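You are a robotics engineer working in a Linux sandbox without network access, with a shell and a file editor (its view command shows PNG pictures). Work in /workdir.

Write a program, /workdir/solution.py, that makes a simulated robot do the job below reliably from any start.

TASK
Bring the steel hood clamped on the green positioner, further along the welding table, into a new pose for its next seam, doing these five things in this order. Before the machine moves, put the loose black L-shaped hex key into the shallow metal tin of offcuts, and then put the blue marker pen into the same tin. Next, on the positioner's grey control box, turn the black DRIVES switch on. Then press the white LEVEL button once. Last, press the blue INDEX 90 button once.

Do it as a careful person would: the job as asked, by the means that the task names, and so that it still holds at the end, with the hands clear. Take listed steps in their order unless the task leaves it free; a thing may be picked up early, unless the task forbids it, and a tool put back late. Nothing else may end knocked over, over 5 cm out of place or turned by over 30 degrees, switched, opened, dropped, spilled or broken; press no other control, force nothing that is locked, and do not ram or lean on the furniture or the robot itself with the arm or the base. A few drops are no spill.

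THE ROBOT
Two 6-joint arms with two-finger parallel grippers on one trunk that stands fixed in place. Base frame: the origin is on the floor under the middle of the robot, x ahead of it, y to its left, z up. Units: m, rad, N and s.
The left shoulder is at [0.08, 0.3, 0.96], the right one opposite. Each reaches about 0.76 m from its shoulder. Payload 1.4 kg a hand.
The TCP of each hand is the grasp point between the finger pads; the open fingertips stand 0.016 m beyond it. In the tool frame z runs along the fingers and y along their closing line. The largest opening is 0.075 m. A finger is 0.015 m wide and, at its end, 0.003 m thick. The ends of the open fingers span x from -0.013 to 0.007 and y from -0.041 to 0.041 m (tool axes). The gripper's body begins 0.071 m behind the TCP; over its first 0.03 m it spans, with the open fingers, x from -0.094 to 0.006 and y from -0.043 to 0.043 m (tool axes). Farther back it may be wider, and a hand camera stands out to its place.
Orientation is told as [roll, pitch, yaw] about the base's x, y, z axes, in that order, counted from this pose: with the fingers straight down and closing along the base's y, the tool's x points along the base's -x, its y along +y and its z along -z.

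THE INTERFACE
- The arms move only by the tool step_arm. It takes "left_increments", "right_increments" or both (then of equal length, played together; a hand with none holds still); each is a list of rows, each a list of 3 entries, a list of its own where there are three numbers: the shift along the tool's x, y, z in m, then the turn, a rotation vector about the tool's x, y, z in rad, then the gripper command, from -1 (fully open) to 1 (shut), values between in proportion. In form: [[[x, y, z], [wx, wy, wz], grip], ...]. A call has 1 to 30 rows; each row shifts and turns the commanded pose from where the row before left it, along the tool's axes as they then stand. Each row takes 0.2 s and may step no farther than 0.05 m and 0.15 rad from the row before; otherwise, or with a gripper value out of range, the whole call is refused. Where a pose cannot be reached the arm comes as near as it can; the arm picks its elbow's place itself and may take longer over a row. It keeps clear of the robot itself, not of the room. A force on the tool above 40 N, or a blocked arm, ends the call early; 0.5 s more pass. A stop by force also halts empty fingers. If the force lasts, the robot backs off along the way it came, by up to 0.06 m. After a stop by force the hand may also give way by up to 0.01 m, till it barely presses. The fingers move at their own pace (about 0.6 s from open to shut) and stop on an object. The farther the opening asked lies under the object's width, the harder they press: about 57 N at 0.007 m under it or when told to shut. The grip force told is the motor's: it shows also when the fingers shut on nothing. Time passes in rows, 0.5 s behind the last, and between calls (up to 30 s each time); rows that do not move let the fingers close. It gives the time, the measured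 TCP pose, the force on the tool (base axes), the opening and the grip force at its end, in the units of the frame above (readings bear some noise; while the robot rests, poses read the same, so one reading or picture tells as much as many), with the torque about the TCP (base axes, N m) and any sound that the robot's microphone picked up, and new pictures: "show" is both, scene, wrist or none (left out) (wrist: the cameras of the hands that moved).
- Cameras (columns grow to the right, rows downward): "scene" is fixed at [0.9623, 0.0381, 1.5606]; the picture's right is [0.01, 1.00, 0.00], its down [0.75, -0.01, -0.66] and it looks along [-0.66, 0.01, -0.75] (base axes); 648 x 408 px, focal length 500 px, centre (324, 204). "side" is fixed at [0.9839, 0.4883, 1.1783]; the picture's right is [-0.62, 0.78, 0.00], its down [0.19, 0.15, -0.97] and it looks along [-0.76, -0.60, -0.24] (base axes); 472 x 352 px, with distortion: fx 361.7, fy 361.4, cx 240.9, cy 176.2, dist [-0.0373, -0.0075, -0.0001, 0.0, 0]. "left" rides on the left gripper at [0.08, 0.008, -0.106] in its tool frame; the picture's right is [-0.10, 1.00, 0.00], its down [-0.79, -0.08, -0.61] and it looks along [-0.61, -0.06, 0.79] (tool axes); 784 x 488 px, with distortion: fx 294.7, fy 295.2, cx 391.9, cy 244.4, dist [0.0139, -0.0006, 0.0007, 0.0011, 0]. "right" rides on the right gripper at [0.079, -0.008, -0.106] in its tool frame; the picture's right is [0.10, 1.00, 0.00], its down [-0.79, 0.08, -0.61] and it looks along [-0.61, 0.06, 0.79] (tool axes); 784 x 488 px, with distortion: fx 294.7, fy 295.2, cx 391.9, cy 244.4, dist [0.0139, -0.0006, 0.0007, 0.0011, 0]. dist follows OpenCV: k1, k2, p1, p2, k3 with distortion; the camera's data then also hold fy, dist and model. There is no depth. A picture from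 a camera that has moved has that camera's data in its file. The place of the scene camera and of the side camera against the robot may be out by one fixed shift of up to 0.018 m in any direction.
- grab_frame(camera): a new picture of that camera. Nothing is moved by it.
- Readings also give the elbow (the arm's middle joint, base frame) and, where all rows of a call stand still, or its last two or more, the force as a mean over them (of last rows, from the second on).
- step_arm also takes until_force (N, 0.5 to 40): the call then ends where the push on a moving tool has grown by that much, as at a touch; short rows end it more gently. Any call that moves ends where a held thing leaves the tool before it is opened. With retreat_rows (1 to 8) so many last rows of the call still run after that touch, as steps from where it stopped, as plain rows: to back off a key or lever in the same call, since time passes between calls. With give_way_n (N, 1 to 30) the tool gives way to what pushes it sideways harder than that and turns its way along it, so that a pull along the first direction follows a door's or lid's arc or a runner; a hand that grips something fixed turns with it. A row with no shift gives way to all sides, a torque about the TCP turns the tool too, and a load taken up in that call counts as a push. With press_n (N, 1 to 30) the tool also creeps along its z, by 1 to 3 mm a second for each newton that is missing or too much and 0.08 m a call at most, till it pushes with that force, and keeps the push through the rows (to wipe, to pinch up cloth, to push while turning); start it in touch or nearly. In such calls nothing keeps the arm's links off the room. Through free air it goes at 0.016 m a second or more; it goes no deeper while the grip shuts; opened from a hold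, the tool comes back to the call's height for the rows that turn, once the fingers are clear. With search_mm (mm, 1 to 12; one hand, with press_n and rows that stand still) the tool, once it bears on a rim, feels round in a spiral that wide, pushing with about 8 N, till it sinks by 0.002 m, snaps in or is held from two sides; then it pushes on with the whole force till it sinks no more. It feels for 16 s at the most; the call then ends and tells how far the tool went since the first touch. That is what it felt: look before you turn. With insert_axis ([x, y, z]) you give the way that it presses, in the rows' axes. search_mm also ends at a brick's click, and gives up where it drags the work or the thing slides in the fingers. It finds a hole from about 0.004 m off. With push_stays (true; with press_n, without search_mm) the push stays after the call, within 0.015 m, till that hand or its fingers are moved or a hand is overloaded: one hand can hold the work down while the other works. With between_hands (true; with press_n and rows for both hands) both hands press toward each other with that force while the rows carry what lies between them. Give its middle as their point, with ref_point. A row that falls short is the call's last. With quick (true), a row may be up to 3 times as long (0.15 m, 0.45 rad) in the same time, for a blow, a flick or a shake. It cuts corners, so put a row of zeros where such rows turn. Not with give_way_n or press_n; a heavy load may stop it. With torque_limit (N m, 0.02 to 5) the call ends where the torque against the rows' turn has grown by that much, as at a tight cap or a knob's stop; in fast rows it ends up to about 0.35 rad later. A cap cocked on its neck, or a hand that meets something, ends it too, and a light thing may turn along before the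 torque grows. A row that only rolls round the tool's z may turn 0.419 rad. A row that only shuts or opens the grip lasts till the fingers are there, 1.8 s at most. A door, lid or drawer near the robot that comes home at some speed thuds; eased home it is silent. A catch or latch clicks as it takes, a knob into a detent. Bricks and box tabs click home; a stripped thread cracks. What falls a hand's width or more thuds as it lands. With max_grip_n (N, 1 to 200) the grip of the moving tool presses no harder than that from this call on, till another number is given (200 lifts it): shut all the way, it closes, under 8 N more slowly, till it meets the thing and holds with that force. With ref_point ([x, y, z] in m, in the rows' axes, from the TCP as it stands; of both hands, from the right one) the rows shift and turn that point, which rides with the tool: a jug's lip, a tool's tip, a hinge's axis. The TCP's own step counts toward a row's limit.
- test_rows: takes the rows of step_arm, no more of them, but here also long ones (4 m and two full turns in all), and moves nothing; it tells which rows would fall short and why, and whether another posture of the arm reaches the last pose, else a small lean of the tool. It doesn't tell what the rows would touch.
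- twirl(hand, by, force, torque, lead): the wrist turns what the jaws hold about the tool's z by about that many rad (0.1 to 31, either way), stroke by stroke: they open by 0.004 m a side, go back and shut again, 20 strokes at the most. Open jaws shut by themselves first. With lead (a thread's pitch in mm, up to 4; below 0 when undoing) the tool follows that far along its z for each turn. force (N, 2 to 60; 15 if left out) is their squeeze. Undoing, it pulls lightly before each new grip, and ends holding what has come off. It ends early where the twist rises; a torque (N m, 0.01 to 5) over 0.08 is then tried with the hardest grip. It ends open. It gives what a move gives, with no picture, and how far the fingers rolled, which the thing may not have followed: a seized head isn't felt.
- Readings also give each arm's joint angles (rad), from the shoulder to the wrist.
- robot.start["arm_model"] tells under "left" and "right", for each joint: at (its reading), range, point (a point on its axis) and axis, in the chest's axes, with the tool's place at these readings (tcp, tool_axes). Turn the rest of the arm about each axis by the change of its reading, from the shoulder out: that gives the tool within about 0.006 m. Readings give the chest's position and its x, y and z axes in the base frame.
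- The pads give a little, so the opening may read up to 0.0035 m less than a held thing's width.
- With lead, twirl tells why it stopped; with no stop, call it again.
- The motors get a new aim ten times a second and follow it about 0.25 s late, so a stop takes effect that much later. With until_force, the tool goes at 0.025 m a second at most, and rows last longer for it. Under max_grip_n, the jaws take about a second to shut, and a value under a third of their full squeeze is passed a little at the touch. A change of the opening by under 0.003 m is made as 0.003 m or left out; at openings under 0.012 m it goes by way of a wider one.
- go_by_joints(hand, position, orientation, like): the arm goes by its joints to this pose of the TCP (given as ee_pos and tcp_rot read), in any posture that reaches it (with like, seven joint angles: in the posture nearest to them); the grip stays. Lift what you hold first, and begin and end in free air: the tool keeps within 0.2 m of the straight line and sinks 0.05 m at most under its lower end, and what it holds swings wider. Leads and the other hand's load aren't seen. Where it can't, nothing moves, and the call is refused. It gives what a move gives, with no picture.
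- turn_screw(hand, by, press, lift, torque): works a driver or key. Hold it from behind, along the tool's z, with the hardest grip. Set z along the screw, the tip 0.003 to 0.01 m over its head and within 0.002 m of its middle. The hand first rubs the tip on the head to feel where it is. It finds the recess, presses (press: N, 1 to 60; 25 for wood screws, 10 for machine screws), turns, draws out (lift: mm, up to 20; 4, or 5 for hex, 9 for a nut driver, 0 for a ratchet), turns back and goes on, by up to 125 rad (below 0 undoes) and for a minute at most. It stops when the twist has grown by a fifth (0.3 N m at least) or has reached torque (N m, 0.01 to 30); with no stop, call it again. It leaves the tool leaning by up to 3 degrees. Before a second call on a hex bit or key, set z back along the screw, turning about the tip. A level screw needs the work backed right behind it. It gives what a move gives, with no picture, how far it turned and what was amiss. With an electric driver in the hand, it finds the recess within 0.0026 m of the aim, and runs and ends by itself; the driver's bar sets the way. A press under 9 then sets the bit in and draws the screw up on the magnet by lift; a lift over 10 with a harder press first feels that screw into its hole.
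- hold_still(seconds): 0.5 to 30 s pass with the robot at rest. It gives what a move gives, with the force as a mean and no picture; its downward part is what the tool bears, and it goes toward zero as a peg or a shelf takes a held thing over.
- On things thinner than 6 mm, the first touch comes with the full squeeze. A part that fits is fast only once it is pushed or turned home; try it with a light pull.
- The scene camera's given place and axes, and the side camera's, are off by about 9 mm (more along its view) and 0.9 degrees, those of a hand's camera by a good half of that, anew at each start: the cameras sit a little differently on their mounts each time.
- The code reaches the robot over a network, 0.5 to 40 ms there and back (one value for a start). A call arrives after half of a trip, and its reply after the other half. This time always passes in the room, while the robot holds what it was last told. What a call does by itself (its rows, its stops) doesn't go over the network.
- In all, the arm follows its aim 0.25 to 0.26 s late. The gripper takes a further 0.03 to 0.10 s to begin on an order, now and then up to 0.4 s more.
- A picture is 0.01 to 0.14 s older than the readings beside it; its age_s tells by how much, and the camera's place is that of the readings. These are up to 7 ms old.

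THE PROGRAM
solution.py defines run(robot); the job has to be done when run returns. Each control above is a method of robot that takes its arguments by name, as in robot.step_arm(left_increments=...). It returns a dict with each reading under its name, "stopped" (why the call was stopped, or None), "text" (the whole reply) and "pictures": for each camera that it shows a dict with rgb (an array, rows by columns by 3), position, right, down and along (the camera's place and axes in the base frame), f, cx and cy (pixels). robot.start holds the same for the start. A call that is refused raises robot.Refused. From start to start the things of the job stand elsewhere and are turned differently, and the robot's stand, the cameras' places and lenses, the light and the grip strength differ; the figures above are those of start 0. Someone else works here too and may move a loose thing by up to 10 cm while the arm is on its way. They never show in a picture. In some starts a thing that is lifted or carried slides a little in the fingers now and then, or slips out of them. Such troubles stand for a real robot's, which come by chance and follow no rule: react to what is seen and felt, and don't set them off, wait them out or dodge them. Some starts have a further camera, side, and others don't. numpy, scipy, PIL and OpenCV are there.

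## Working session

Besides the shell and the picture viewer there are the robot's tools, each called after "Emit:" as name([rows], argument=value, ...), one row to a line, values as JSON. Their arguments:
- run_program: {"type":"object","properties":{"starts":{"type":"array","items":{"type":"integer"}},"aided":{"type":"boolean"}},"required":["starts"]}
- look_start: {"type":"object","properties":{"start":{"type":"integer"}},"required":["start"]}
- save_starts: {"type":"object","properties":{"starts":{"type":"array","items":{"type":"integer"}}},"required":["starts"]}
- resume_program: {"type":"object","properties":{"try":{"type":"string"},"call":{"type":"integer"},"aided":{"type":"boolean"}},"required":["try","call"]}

Start 0 reads:
t: 0.0
left_ee_pos: [0.3976, 0.303, 0.8854]
left_tcp_rot: [0.009, -0.005, 0.0]
left_wrist_force: [-0.9, 0.2, -0.5]
left_wrist_torque: [0.02, -0.01, -0.06]
left_width: 0.0749
left_grasp_force: 0.1
left_joint angles: [-0.003, 0.464, 0.0, 1.628, 1.044, 1.58, -0.003]
left_elbow: [0.198, 0.3011, 1.1959]
right_ee_pos: [0.3969, -0.3014, 0.8843]
right_tcp_rot: [0.003, 0.0, -0.002]
right_wrist_force: [-0.5, -0.4, 0.1]
right_wrist_torque: [0.0, -0.01, 0.0]
right_width: 0.0749
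right_grasp_force: 0.1
right_joint angles: [-0.005, 0.466, 0.0, 1.63, 1.044, 1.567, -0.003]
right_elbow: [0.1991, -0.3011, 1.196]
chest position: [-0.0001, 0.0001, 0.96]
chest axes: [[1.0, 0.0, 0.0], [0.0, 1.0, 0.0], [0.0, 0.0, 1.0]]
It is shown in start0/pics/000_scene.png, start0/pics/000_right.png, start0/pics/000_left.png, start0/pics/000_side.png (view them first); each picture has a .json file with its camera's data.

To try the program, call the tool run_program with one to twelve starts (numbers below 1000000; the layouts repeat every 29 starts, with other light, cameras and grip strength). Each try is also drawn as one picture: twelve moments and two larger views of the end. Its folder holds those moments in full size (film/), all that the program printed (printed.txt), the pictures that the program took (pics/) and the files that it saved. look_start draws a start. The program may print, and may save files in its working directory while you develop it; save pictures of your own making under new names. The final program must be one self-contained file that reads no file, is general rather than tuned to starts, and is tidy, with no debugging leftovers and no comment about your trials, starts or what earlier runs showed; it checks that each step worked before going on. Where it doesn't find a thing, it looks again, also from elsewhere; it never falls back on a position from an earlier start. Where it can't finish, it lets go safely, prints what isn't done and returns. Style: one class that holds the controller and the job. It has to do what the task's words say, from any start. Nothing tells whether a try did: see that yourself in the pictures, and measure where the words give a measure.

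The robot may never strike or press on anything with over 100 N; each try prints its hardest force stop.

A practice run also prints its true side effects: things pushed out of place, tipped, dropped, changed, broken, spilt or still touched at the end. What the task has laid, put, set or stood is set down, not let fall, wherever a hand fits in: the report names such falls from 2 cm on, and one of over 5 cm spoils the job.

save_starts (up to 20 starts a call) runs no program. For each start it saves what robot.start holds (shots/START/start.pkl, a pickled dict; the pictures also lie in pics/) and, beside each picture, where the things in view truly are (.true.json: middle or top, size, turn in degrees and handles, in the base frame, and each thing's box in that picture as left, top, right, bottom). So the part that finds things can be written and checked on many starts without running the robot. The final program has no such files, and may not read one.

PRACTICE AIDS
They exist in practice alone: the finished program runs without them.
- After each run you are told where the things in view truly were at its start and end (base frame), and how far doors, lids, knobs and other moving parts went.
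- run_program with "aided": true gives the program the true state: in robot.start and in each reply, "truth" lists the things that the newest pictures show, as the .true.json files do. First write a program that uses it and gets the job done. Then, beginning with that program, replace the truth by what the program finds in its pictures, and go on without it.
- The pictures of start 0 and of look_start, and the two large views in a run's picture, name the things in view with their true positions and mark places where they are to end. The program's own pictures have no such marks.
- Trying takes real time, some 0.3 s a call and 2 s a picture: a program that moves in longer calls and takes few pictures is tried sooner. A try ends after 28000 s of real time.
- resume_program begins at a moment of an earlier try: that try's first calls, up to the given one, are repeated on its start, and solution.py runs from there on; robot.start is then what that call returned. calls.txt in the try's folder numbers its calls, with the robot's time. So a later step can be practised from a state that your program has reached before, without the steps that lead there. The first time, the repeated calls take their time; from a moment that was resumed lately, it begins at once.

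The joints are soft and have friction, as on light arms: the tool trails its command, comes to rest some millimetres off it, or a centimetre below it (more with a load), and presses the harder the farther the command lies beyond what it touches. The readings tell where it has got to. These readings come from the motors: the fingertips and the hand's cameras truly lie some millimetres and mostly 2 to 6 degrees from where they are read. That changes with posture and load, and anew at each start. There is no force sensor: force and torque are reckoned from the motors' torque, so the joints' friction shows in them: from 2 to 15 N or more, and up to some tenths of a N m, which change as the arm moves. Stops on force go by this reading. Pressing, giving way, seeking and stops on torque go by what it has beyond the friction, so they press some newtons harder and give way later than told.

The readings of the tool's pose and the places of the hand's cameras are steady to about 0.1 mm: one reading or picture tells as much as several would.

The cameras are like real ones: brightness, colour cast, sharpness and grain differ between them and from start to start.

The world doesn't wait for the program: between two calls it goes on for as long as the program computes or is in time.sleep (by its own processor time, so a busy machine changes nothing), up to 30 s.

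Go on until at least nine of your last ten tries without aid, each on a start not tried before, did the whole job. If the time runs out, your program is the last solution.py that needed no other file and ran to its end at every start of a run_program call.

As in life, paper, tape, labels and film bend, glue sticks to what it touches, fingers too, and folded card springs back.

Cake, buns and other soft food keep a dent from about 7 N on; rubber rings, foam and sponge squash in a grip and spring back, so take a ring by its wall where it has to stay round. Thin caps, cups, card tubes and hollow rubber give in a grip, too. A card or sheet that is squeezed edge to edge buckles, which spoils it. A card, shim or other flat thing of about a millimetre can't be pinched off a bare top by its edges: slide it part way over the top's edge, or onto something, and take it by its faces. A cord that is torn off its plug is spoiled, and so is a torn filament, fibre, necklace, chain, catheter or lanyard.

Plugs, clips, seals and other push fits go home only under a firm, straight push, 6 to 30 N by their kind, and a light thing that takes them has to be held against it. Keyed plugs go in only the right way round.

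```bash
cd /workdir; ls -laR . | head -60; cat start0/pics/*.json; nproc; free -g; python3 -c "import cv2, scipy, numpy; print(cv2.__version__, scipy.__version__, numpy.__version__)"
```

```text
.:
total 16
drwxr-xr-x  4 agent agent 4096 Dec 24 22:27 .
drwxr-xr-x 22 root  root  4096 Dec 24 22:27 ..
drwxr-xr-x  2 agent agent 4096 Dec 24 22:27 pics
drwxr-xr-x  3 agent agent 4096 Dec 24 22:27 start0

./pics:
total 8
drwxr-xr-x 2 agent agent 4096 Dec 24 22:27 .
drwxr-xr-x 4 agent agent 4096 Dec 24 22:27 ..

./start0:
total 12
drwxr-xr-x 3 agent agent 4096 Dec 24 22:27 .
drwxr-xr-x 4 agent agent 4096 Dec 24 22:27 ..
drwxr-xr-x 2 agent agent 4096 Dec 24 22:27 pics

./start0/pics:
total 1712
drwxr-xr-x 2 agent agent   4096 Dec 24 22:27 .
drwxr-xr-x 3 agent agent   4096 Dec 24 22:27 ..
-rw-r--r-- 1 agent agent    276 Jan  1  1970 000_left.json
-rw-r--r-- 1 agent agent 524317 Jan  1  1970 000_left.png
-rw-r--r-- 1 agent agent    277 Jan  1  1970 000_right.json
-rw-r--r-- 1 agent agent 523257 Jan  1  1970 000_right.png
-rw-r--r-- 1 agent agent    194 Jan  1  1970 000_scene.json
-rw-r--r-- 1 agent agent 406958 Jan  1  1970 000_scene.png
-rw-r--r-- 1 agent agent    273 Jan  1  1970 000_side.json
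-rw-r--r-- 1 agent agent 263808 Jan  1  1970 000_side.png
{"position": [0.3187, 0.3101, 0.9913], "right": [0.0975, 0.9952, 0.0092], "down": [0.7834, -0.0823, 0.616], "along": [0.6138, -0.0529, -0.7877], "f": 294.7, "cx": 391.9, "cy": 244.4, "fy": 295.2, "dist": [0.0139, -0.0006, 0.0007, 0.0011, 0], "model": "radial", "age_s": 0.036}{"position": [0.3172, -0.3093, 0.9901], "right": [-0.0963, 0.9953, 0.0045], "down": [0.7862, 0.0733, 0.6136], "along": [0.6105, 0.0626, -0.7896], "f": 294.7, "cx": 391.9, "cy": 244.4, "fy": 295.2, "dist": [0.0139, -0.0006, 0.0007, 0.0011, 0], "model": "radial", "age_s": 0.034}{"position": [0.9623, 0.0381, 1.5606], "right": [0.012, 0.9999, 0.0], "down": [0.7496, -0.009, -0.6618], "along": [-0.6618, 0.0079, -0.7497], "f": 500.0, "cx": 324.0, "cy": 204.0, "age_s": 0.07}{"position": [0.9839, 0.4883, 1.1783], "right": [-0.6227, 0.7824, 0.0], "down": [0.1872, 0.149, -0.971], "along": [-0.7597, -0.6046, -0.2392], "f": 361.7, "cx": 240.9, "cy": 176.2, "fy": 361.4, "dist": [-0.0373, -0.0075, -0.0001, 0.0, 0], "model": "radial", "age_s": 0.104}2
               total        used        free      shared  buff/cache   available
Mem:               3           0           3           0           0           3
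Swap:              0           0           0
4.12.0 1.16.1 2.3.5
```

View /workdir/start0/pics/000_scene.png

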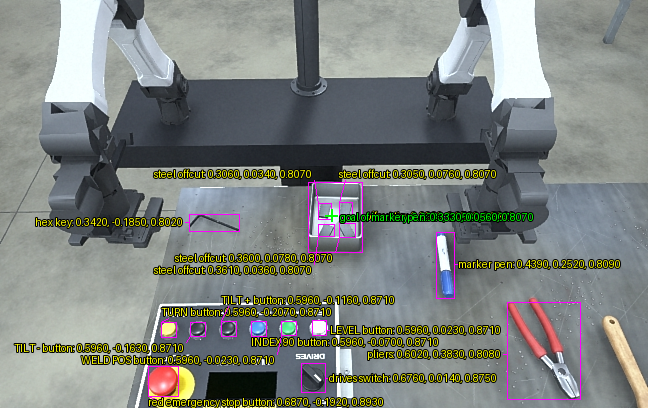

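View /workdir/start0/pics/000_right.png

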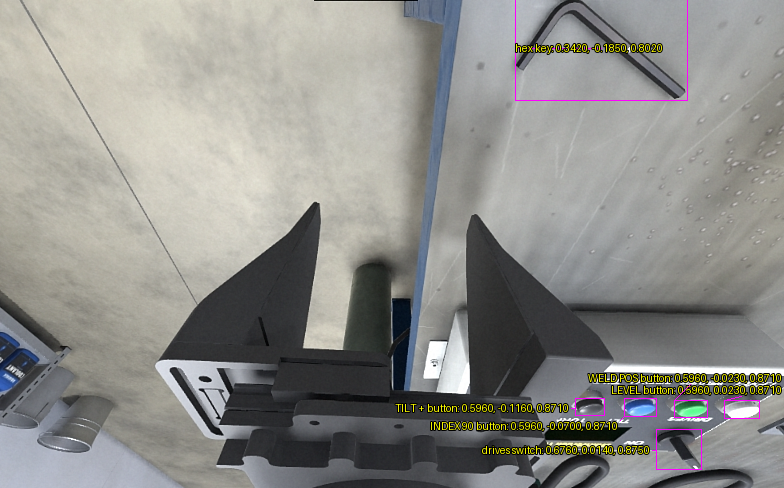

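View /workdir/start0/pics/000_left.png

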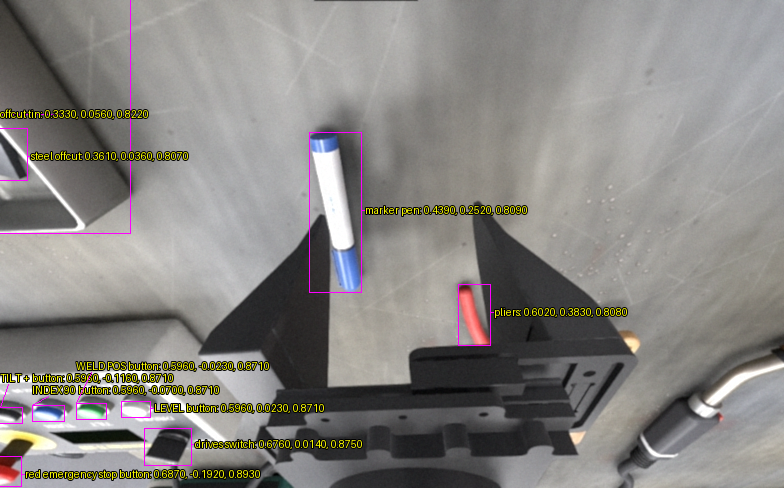

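View /workdir/start0/pics/000_side.png

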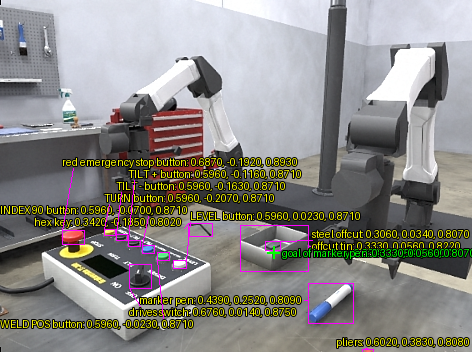

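Emit:
save_starts(starts=[0,1,2,3,4,5,6,7,8,9,10,11,12,13,14,15,16,17,18,19])

```text
shots/0: start.pkl, pics/000_scene.true.json, pics/000_right.true.json, pics/000_left.true.json, pics/000_side.true.json
shots/1: start.pkl, pics/000_scene.true.json, pics/000_right.true.json, pics/000_left.true.json, pics/000_side.true.json
shots/2: start.pkl, pics/000_scene.true.json, pics/000_right.true.json, pics/000_left.true.json, pics/000_side.true.json
shots/3: start.pkl, pics/000_scene.true.json, pics/000_right.true.json, pics/000_left.true.json, pics/000_side.true.json
shots/4: start.pkl, pics/000_scene.true.json, pics/000_right.true.json, pics/000_left.true.json, pics/000_side.true.json
shots/5: start.pkl, pics/000_scene.true.json, pics/000_right.true.json, pics/000_left.true.json, pics/000_side.true.json
shots/6: start.pkl, pics/000_scene.true.json, pics/000_right.true.json, pics/000_left.true.json, pics/000_side.true.json
shots/7: start.pkl, pics/000_scene.true.json, pics/000_right.true.json, pics/000_left.true.json, pics/000_side.true.json
shots/8: start.pkl, pics/000_scene.true.json, pics/000_right.true.json, pics/000_left.true.json, pics/000_side.true.json
shots/9: start.pkl, pics/000_scene.true.json, pics/000_right.true.json, pics/000_left.true.json, pics/000_side.true.json
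shots/10: start.pkl, pics/000_scene.true.json, pics/000_right.true.json, pics/000_left.true.json, pics/000_side.true.json
shots/11: start.pkl, pics/000_scene.true.json, pics/000_right.true.json, pics/000_left.true.json, pics/000_side.true.json
shots/12: start.pkl, pics/000_scene.true.json, pics/000_right.true.json, pics/000_left.true.json, pics/000_side.true.json
shots/13: start.pkl, pics/000_scene.true.json, pics/000_right.true.json, pics/000_left.true.json, pics/000_side.true.json
shots/14: start.pkl, pics/000_scene.true.json, pics/000_right.true.json, pics/000_left.true.json, pics/000_side.true.json
shots/15: start.pkl, pics/000_scene.true.json, pics/000_right.true.json, pics/000_left.true.json, pics/000_side.true.json
shots/16: start.pkl, pics/000_scene.true.json, pics/000_right.true.json, pics/000_left.true.json, pics/000_side.true.json
shots/17: start.pkl, pics/000_scene.true.json, pics/000_right.true.json, pics/000_left.true.json, pics/000_side.true.json
shots/18: start.pkl, pics/000_scene.true.json, pics/000_right.true.json, pics/000_left.true.json, pics/000_side.true.json
shots/19: start.pkl, pics/000_scene.true.json, pics/000_right.true.json, pics/000_left.true.json, pics/000_side.true.json
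```

```bash
cd /workdir; ls shots/0 shots/0/pics; cat shots/0/pics/000_scene.true.json; echo; python3 -c "
import pickle
d=pickle.load(open('shots/0/start.pkl','rb'))
for k,v in d.items():
    if k=='pictures':
        for c,p in v.items():
            print(c,{a:(b if a!='rgb' else b.shape) for a,b in p.items()})
    else: print(k,repr(v))
"
```

```text
shots/0:
pics
start.pkl

shots/0/pics:
000_left.json
000_left.png
000_left.true.json
000_right.json
000_right.png
000_right.true.json
000_scene.json
000_scene.png
000_scene.true.json
000_side.json
000_side.png
000_side.true.json
{"time_s": 0.0, "things": [{"name": "hex key", "centre": [0.342, -0.185, 0.802], "size": [0.095, 0.036, 0.005], "yaw": -116.0, "tilt": 0, "foot_top_z": [0.8, 0.805], "handles": [[0.333, -0.17, 0.802]], "box": [189, 214, 239, 231]}, {"name": "offcut tin", "centre": [0.333, 0.056, 0.822], "size": [0.14, 0.1, 0.045], "yaw": -3.0, "tilt": 0, "foot_top_z": [0.8, 0.845], "box": [308, 182, 362, 252]}, {"name": "marker pen", "centre": [0.439, 0.252, 0.809], "size": [0.135, 0.02, 0.018], "yaw": -3.0, "tilt": 0, "foot_top_z": [0.8, 0.818], "box": [436, 232, 454, 298]}, {"name": "drives switch", "centre": [0.676, 0.014, 0.875], "handles": [[0.676, 0.014, 0.88]], "moves": "turns", "axis": [0.0, 0.0, -1.0], "pivot": [0.676, 0.014, 0.862], "now": 0.0, "shut_open": [0.0, 90.0], "box": [301, 363, 325, 392]}, {"name": "LEVEL button", "centre": [0.596, 0.023, 0.871], "handles": [[0.596, 0.023, 0.875]], "moves": "slides", "axis": [0.0, 0.0, -1.0], "now": -0.0, "shut_open": [0.0, 0.004], "box": [312, 320, 326, 335]}, {"name": "INDEX 90 button", "centre": [0.596, -0.07, 0.871], "handles": [[0.596, -0.07, 0.875]], "moves": "slides", "axis": [0.0, 0.0, -1.0], "now": -0.0, "shut_open": [0.0, 0.004], "box": [251, 321,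 266, 336]}, {"name": "TURN button", "centre": [0.596, -0.207, 0.871], "handles": [[0.596, -0.207, 0.875]], "moves": "slides", "axis": [0.0, 0.0, -1.0], "now": -0.0, "shut_open": [0.0, 0.004], "box": [161, 322, 176, 337]}, {"name": "pliers", "centre": [0.602, 0.383, 0.808], "size": [0.173, 0.04, 0.016], "yaw": 12.0, "tilt": 1, "foot_top_z": [0.798, 0.817], "handles": [[0.561, 0.382, 0.807]], "box": [507, 302, 580, 399]}, {"name": "steel offcut", "centre": [0.36, 0.078, 0.807], "size": [0.034, 0.02, 0.006], "yaw": 21.0, "tilt": 0, "foot_top_z": [0.804, 0.81], "box": [339, 223, 355, 237]}, {"name": "TILT - button", "centre": [0.596, -0.163, 0.871], "handles": [[0.596, -0.163, 0.875]], "moves": "slides", "axis": [0.0, 0.0, -1.0], "now": -0.0, "shut_open": [0.0, 0.004], "box": [190, 322, 205, 336]}, {"name": "steel offcut", "centre": [0.305, 0.076, 0.807], "size": [0.034, 0.02, 0.006], "yaw": -12.0, "tilt": 0, "foot_top_z": [0.804, 0.81], "box": [339, 202, 352, 218]}, {"name": "TILT + button", "centre": [0.596, -0.116, 0.871], "handles": [[0.596, -0.116, 0.875]], "moves": "slides", "axis": [0.0, 0.0, -1.0], "now": -0.0, "shut_open": [0.0, 0.004], "box": [221, 321, 236, 336]}, {"name": "steel offcut", "centre": [0.361, 0.036, 0.807], "size": [0.034, 0.02, 0.006], "yaw": -23.0, "tilt": 0, "foot_top_z": [0.804, 0.81], "box": [318, 224, 334, 236]}, {"name": "steel offcut", "centre": [0.306, 0.034, 0.807], "size": [0.034, 0.02, 0.006], "yaw": -10.0, "tilt": 0, "foot_top_z": [0.804, 0.81], "box": [318, 203, 331, 219]}, {"name": "red emergency stop button", "centre": [0.687, -0.192, 0.893], "handles": [[0.687, -0.192, 0.896]], "moves": "slides", "axis": [0.0, 0.0, -1.0], "now": 0.0, "shut_open": [0.0, 0.008], "box": [148, 366, 178, 396]}, {"name": "WELD POS button", "centre": [0.596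, -0.023, 0.871], "handles": [[0.596, -0.023, 0.875]], "moves": "slides", "axis": [0.0, 0.0, -1.0], "now": -0.0, "shut_open": [0.0, 0.004], "box": [281, 321, 296, 335]}]}
stopped None
text 't: 0.0\nleft_ee_pos: [0.3976, 0.303, 0.8854]\nleft_tcp_rot: [0.009, -0.005, 0.0]\nleft_wrist_force: [-0.9, 0.2, -0.5]\nleft_wrist_torque: [0.02, -0.01, -0.06]\nleft_width: 0.0749\nleft_grasp_force: 0.1\nleft_joint angles: [-0.003, 0.464, 0.0, 1.628, 1.044, 1.58, -0.003]\nleft_elbow: [0.198, 0.3011, 1.1959]\nright_ee_pos: [0.3969, -0.3014, 0.8843]\nright_tcp_rot: [0.003, 0.0, -0.002]\nright_wrist_force: [-0.5, -0.4, 0.1]\nright_wrist_torque: [0.0, -0.01, 0.0]\nright_width: 0.0749\nright_grasp_force: 0.1\nright_joint angles: [-0.005, 0.466, 0.0, 1.63, 1.044, 1.567, -0.003]\nright_elbow: [0.1991, -0.3011, 1.196]\nchest position: [-0.0001, 0.0001, 0.96]\nchest axes: [[1.0, 0.0, 0.0], [0.0, 1.0, 0.0], [0.0, 0.0, 1.0]]'
t 0.0
left_ee_pos [0.3976, 0.303, 0.8854]
left_tcp_rot [0.009, -0.005, 0.0]
left_wrist_force [-0.9, 0.2, -0.5]
left_wrist_torque [0.02, -0.01, -0.06]
left_width 0.0749
left_grasp_force 0.1
left_joint angles [-0.003, 0.464, 0.0, 1.628, 1.044, 1.58, -0.003]
left_elbow [0.198, 0.3011, 1.1959]
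right_ee_pos [0.3969, -0.3014, 0.8843]
right_tcp_rot [0.003, 0.0, -0.002]
right_wrist_force [-0.5, -0.4, 0.1]
right_wrist_torque [0.0, -0.01, 0.0]
right_width 0.0749
right_grasp_force 0.1
right_joint angles [-0.005, 0.466, 0.0, 1.63, 1.044, 1.567, -0.003]
right_elbow [0.1991, -0.3011, 1.196]
chest position [-0.0001, 0.0001, 0.96]
chest axes [[1.0, 0.0, 0.0], [0.0, 1.0, 0.0], [0.0, 0.0, 1.0]]
scene {'position': array([0.9623, 0.0381, 1.5606]), 'right': array([0.012 , 0.9999, 0.    ]), 'down': array([ 0.7496, -0.009 , -0.6618]), 'along': array([-0.6618,  0.0079, -0.7497]), 'f': 500.0, 'cx': 324.0, 'cy': 204.0, 'age_s': 0.07, 'rgb': (408, 648, 3)}
right {'position': array([ 0.3172, -0.3093,  0.9901]), 'right': array([-0.0963,  0.9953,  0.0045]), 'down': array([0.7862, 0.0733, 0.6136]), 'along': array([ 0.6105,  0.0626, -0.7896]), 'f': 294.7, 'cx': 391.9, 'cy': 244.4, 'fy': 295.2, 'dist': array([ 0.0139, -0.0006,  0.0007,  0.0011,  0.    ]), 'model': 'radial', 'age_s': 0.034, 'rgb': (488, 784, 3)}
left {'position': array([0.3187, 0.3101, 0.9913]), 'right': array([0.0975, 0.9952, 0.0092]), 'down': array([ 0.7834, -0.0823,  0.616 ]), 'along': array([ 0.6138, -0.0529, -0.7877]), 'f': 294.7, 'cx': 391.9, 'cy': 244.4, 'fy': 295.2, 'dist': array([ 0.0139, -0.0006,  0.0007,  0.0011,  0.    ]), 'model': 'radial', 'age_s': 0.036, 'rgb': (488, 784, 3)}
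side {'position': array([0.9839, 0.4883, 1.1783]), 'right': array([-0.6227,  0.7824,  0.    ]), 'down': array([ 0.1872,  0.149 , -0.971 ]), 'along': array([-0.7597, -0.6046, -0.2392]), 'f': 361.7, 'cx': 240.9, 'cy': 176.2, 'fy': 361.4, 'dist': array([-0.0373, -0.0075, -0.0001,  0.    ,  0.    ]), 'model': 'radial', 'age_s': 0.104, 'rgb': (352, 472, 3)}
arm_model {'left': {'at': [-0.00419, 0.46426, 0.0, 1.62857, 1.04388, 1.57882, -0.00401], 'range': [[-2.58309, 3.01942], [-1.53589, 2.05949], [0.0, 0.0], [0.03491, 3.05433], [-1.53589, 1.53589], [0.03491, 3.10669], [-2.05949, 2.05949]], 'point': [[0.06, 0.3, -0.0409], [0.08, 0.3001, 0.0], [0.08, 0.3001, 0.0], [0.1982, 0.3006, 0.2361], [0.4405, 0.3016, 0.1659], [0.4803, 0.3018, 0.0921], [0.441, 0.3019, 0.0566]], 'axis': [[0.0, 0.0, -1.0], [-0.0042, 1.0, 0.0], [0.0, 0.0, 0.0], [-0.0042, 1.0, 0.0], [-0.0042, 1.0, 0.0], [1.0, 0.0042, 0.0049], [-0.0049, -0.008, 1.0]], 'slides': [False, False, False, False, False, False, False], 'tcp': [0.3977, 0.3029, -0.0746], 'tool_axes': [[-1.0, -0.0002, -0.0049], [-0.0002, 1.0, 0.008], [0.0049, 0.008, -1.0]]}, 'right': {'at': [-0.00524, 0.4667, 0.0, 1.63049, 1.04423, 1.56696, -0.00419], 'range': [[-2.58309, 3.01942], [-1.53589, 2.05949], [0.0, 0.0], [0.03491, 3.05433], [-1.53589, 1.53589], [0.03491, 3.10669], [-2.05949, 2.05949]], 'point': [[0.06, -0.3, -0.0409], [0.08, -0.3001, 0.0], [0.08, -0.3001, 0.0], [0.1988, -0.3007, 0.2358], [0.4408, -0.302, 0.1646], [0.4803, -0.3022, 0.0906], [0.4408, -0.3018, 0.0553]], 'axis': [[0.0, 0.0, 1.0], [0.0052, 1.0, 0.0], [0.0, 0.0, 0.0], [0.0052, 1.0, 0.0], [0.0052, 1.0, 0.0], [-1.0, 0.0052, -0.0002], [0.0003, 0.0039, -1.0]], 'slides': [False, False, False, False, False, False, False], 'tcp': [0.3968, -0.3013, -0.0757], 'tool_axes': [[-1.0, 0.001, -0.0003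], [0.001, 1.0, 0.0039], [0.0003, 0.0039, -1.0]]}}
```

Emit:
save_starts(starts=[20,21,22,23,24,25,26,27,28,29,30,31,32,33,34,35,36,37,38,39])

```text
shots/20: start.pkl, pics/000_scene.true.json, pics/000_right.true.json, pics/000_left.true.json, pics/000_side.true.json
shots/21: start.pkl, pics/000_scene.true.json, pics/000_right.true.json, pics/000_left.true.json, pics/000_side.true.json
shots/22: start.pkl, pics/000_scene.true.json, pics/000_right.true.json, pics/000_left.true.json, pics/000_side.true.json
shots/23: start.pkl, pics/000_scene.true.json, pics/000_right.true.json, pics/000_left.true.json, pics/000_side.true.json
shots/24: start.pkl, pics/000_scene.true.json, pics/000_right.true.json, pics/000_left.true.json, pics/000_side.true.json
shots/25: start.pkl, pics/000_scene.true.json, pics/000_right.true.json, pics/000_left.true.json, pics/000_side.true.json
shots/26: start.pkl, pics/000_scene.true.json, pics/000_right.true.json, pics/000_left.true.json, pics/000_side.true.json
shots/27: start.pkl, pics/000_scene.true.json, pics/000_right.true.json, pics/000_left.true.json, pics/000_side.true.json
shots/28: start.pkl, pics/000_scene.true.json, pics/000_right.true.json, pics/000_left.true.json, pics/000_side.true.json
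shots/29: start.pkl, pics/000_scene.true.json, pics/000_right.true.json, pics/000_left.true.json, pics/000_side.true.json
shots/30: start.pkl, pics/000_scene.true.json, pics/000_right.true.json, pics/000_left.true.json, pics/000_side.true.json
shots/31: start.pkl, pics/000_scene.true.json, pics/000_right.true.json, pics/000_left.true.json, pics/000_side.true.json
shots/32: start.pkl, pics/000_scene.true.json, pics/000_right.true.json, pics/000_left.true.json, pics/000_side.true.json
shots/33: start.pkl, pics/000_scene.true.json, pics/000_right.true.json, pics/000_left.true.json, pics/000_side.true.json
shots/34: start.pkl, pics/000_scene.true.json, pics/000_right.true.json, pics/000_left.true.json, pics/000_side.true.json
shots/35: start.pkl, pics/000_scene.true.json, pics/000_right.true.json, pics/000_left.true.json, pics/000_side.true.json
shots/36: start.pkl, pics/000_scene.true.json, pics/000_right.true.json, pics/000_left.true.json, pics/000_side.true.json
shots/37: start.pkl, pics/000_scene.true.json, pics/000_right.true.json, pics/000_left.true.json, pics/000_side.true.json
shots/38: start.pkl, pics/000_scene.true.json, pics/000_right.true.json, pics/000_left.true.json, pics/000_side.true.json
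shots/39: start.pkl, pics/000_scene.true.json, pics/000_right.true.json, pics/000_left.true.json, pics/000_side.true.json
```

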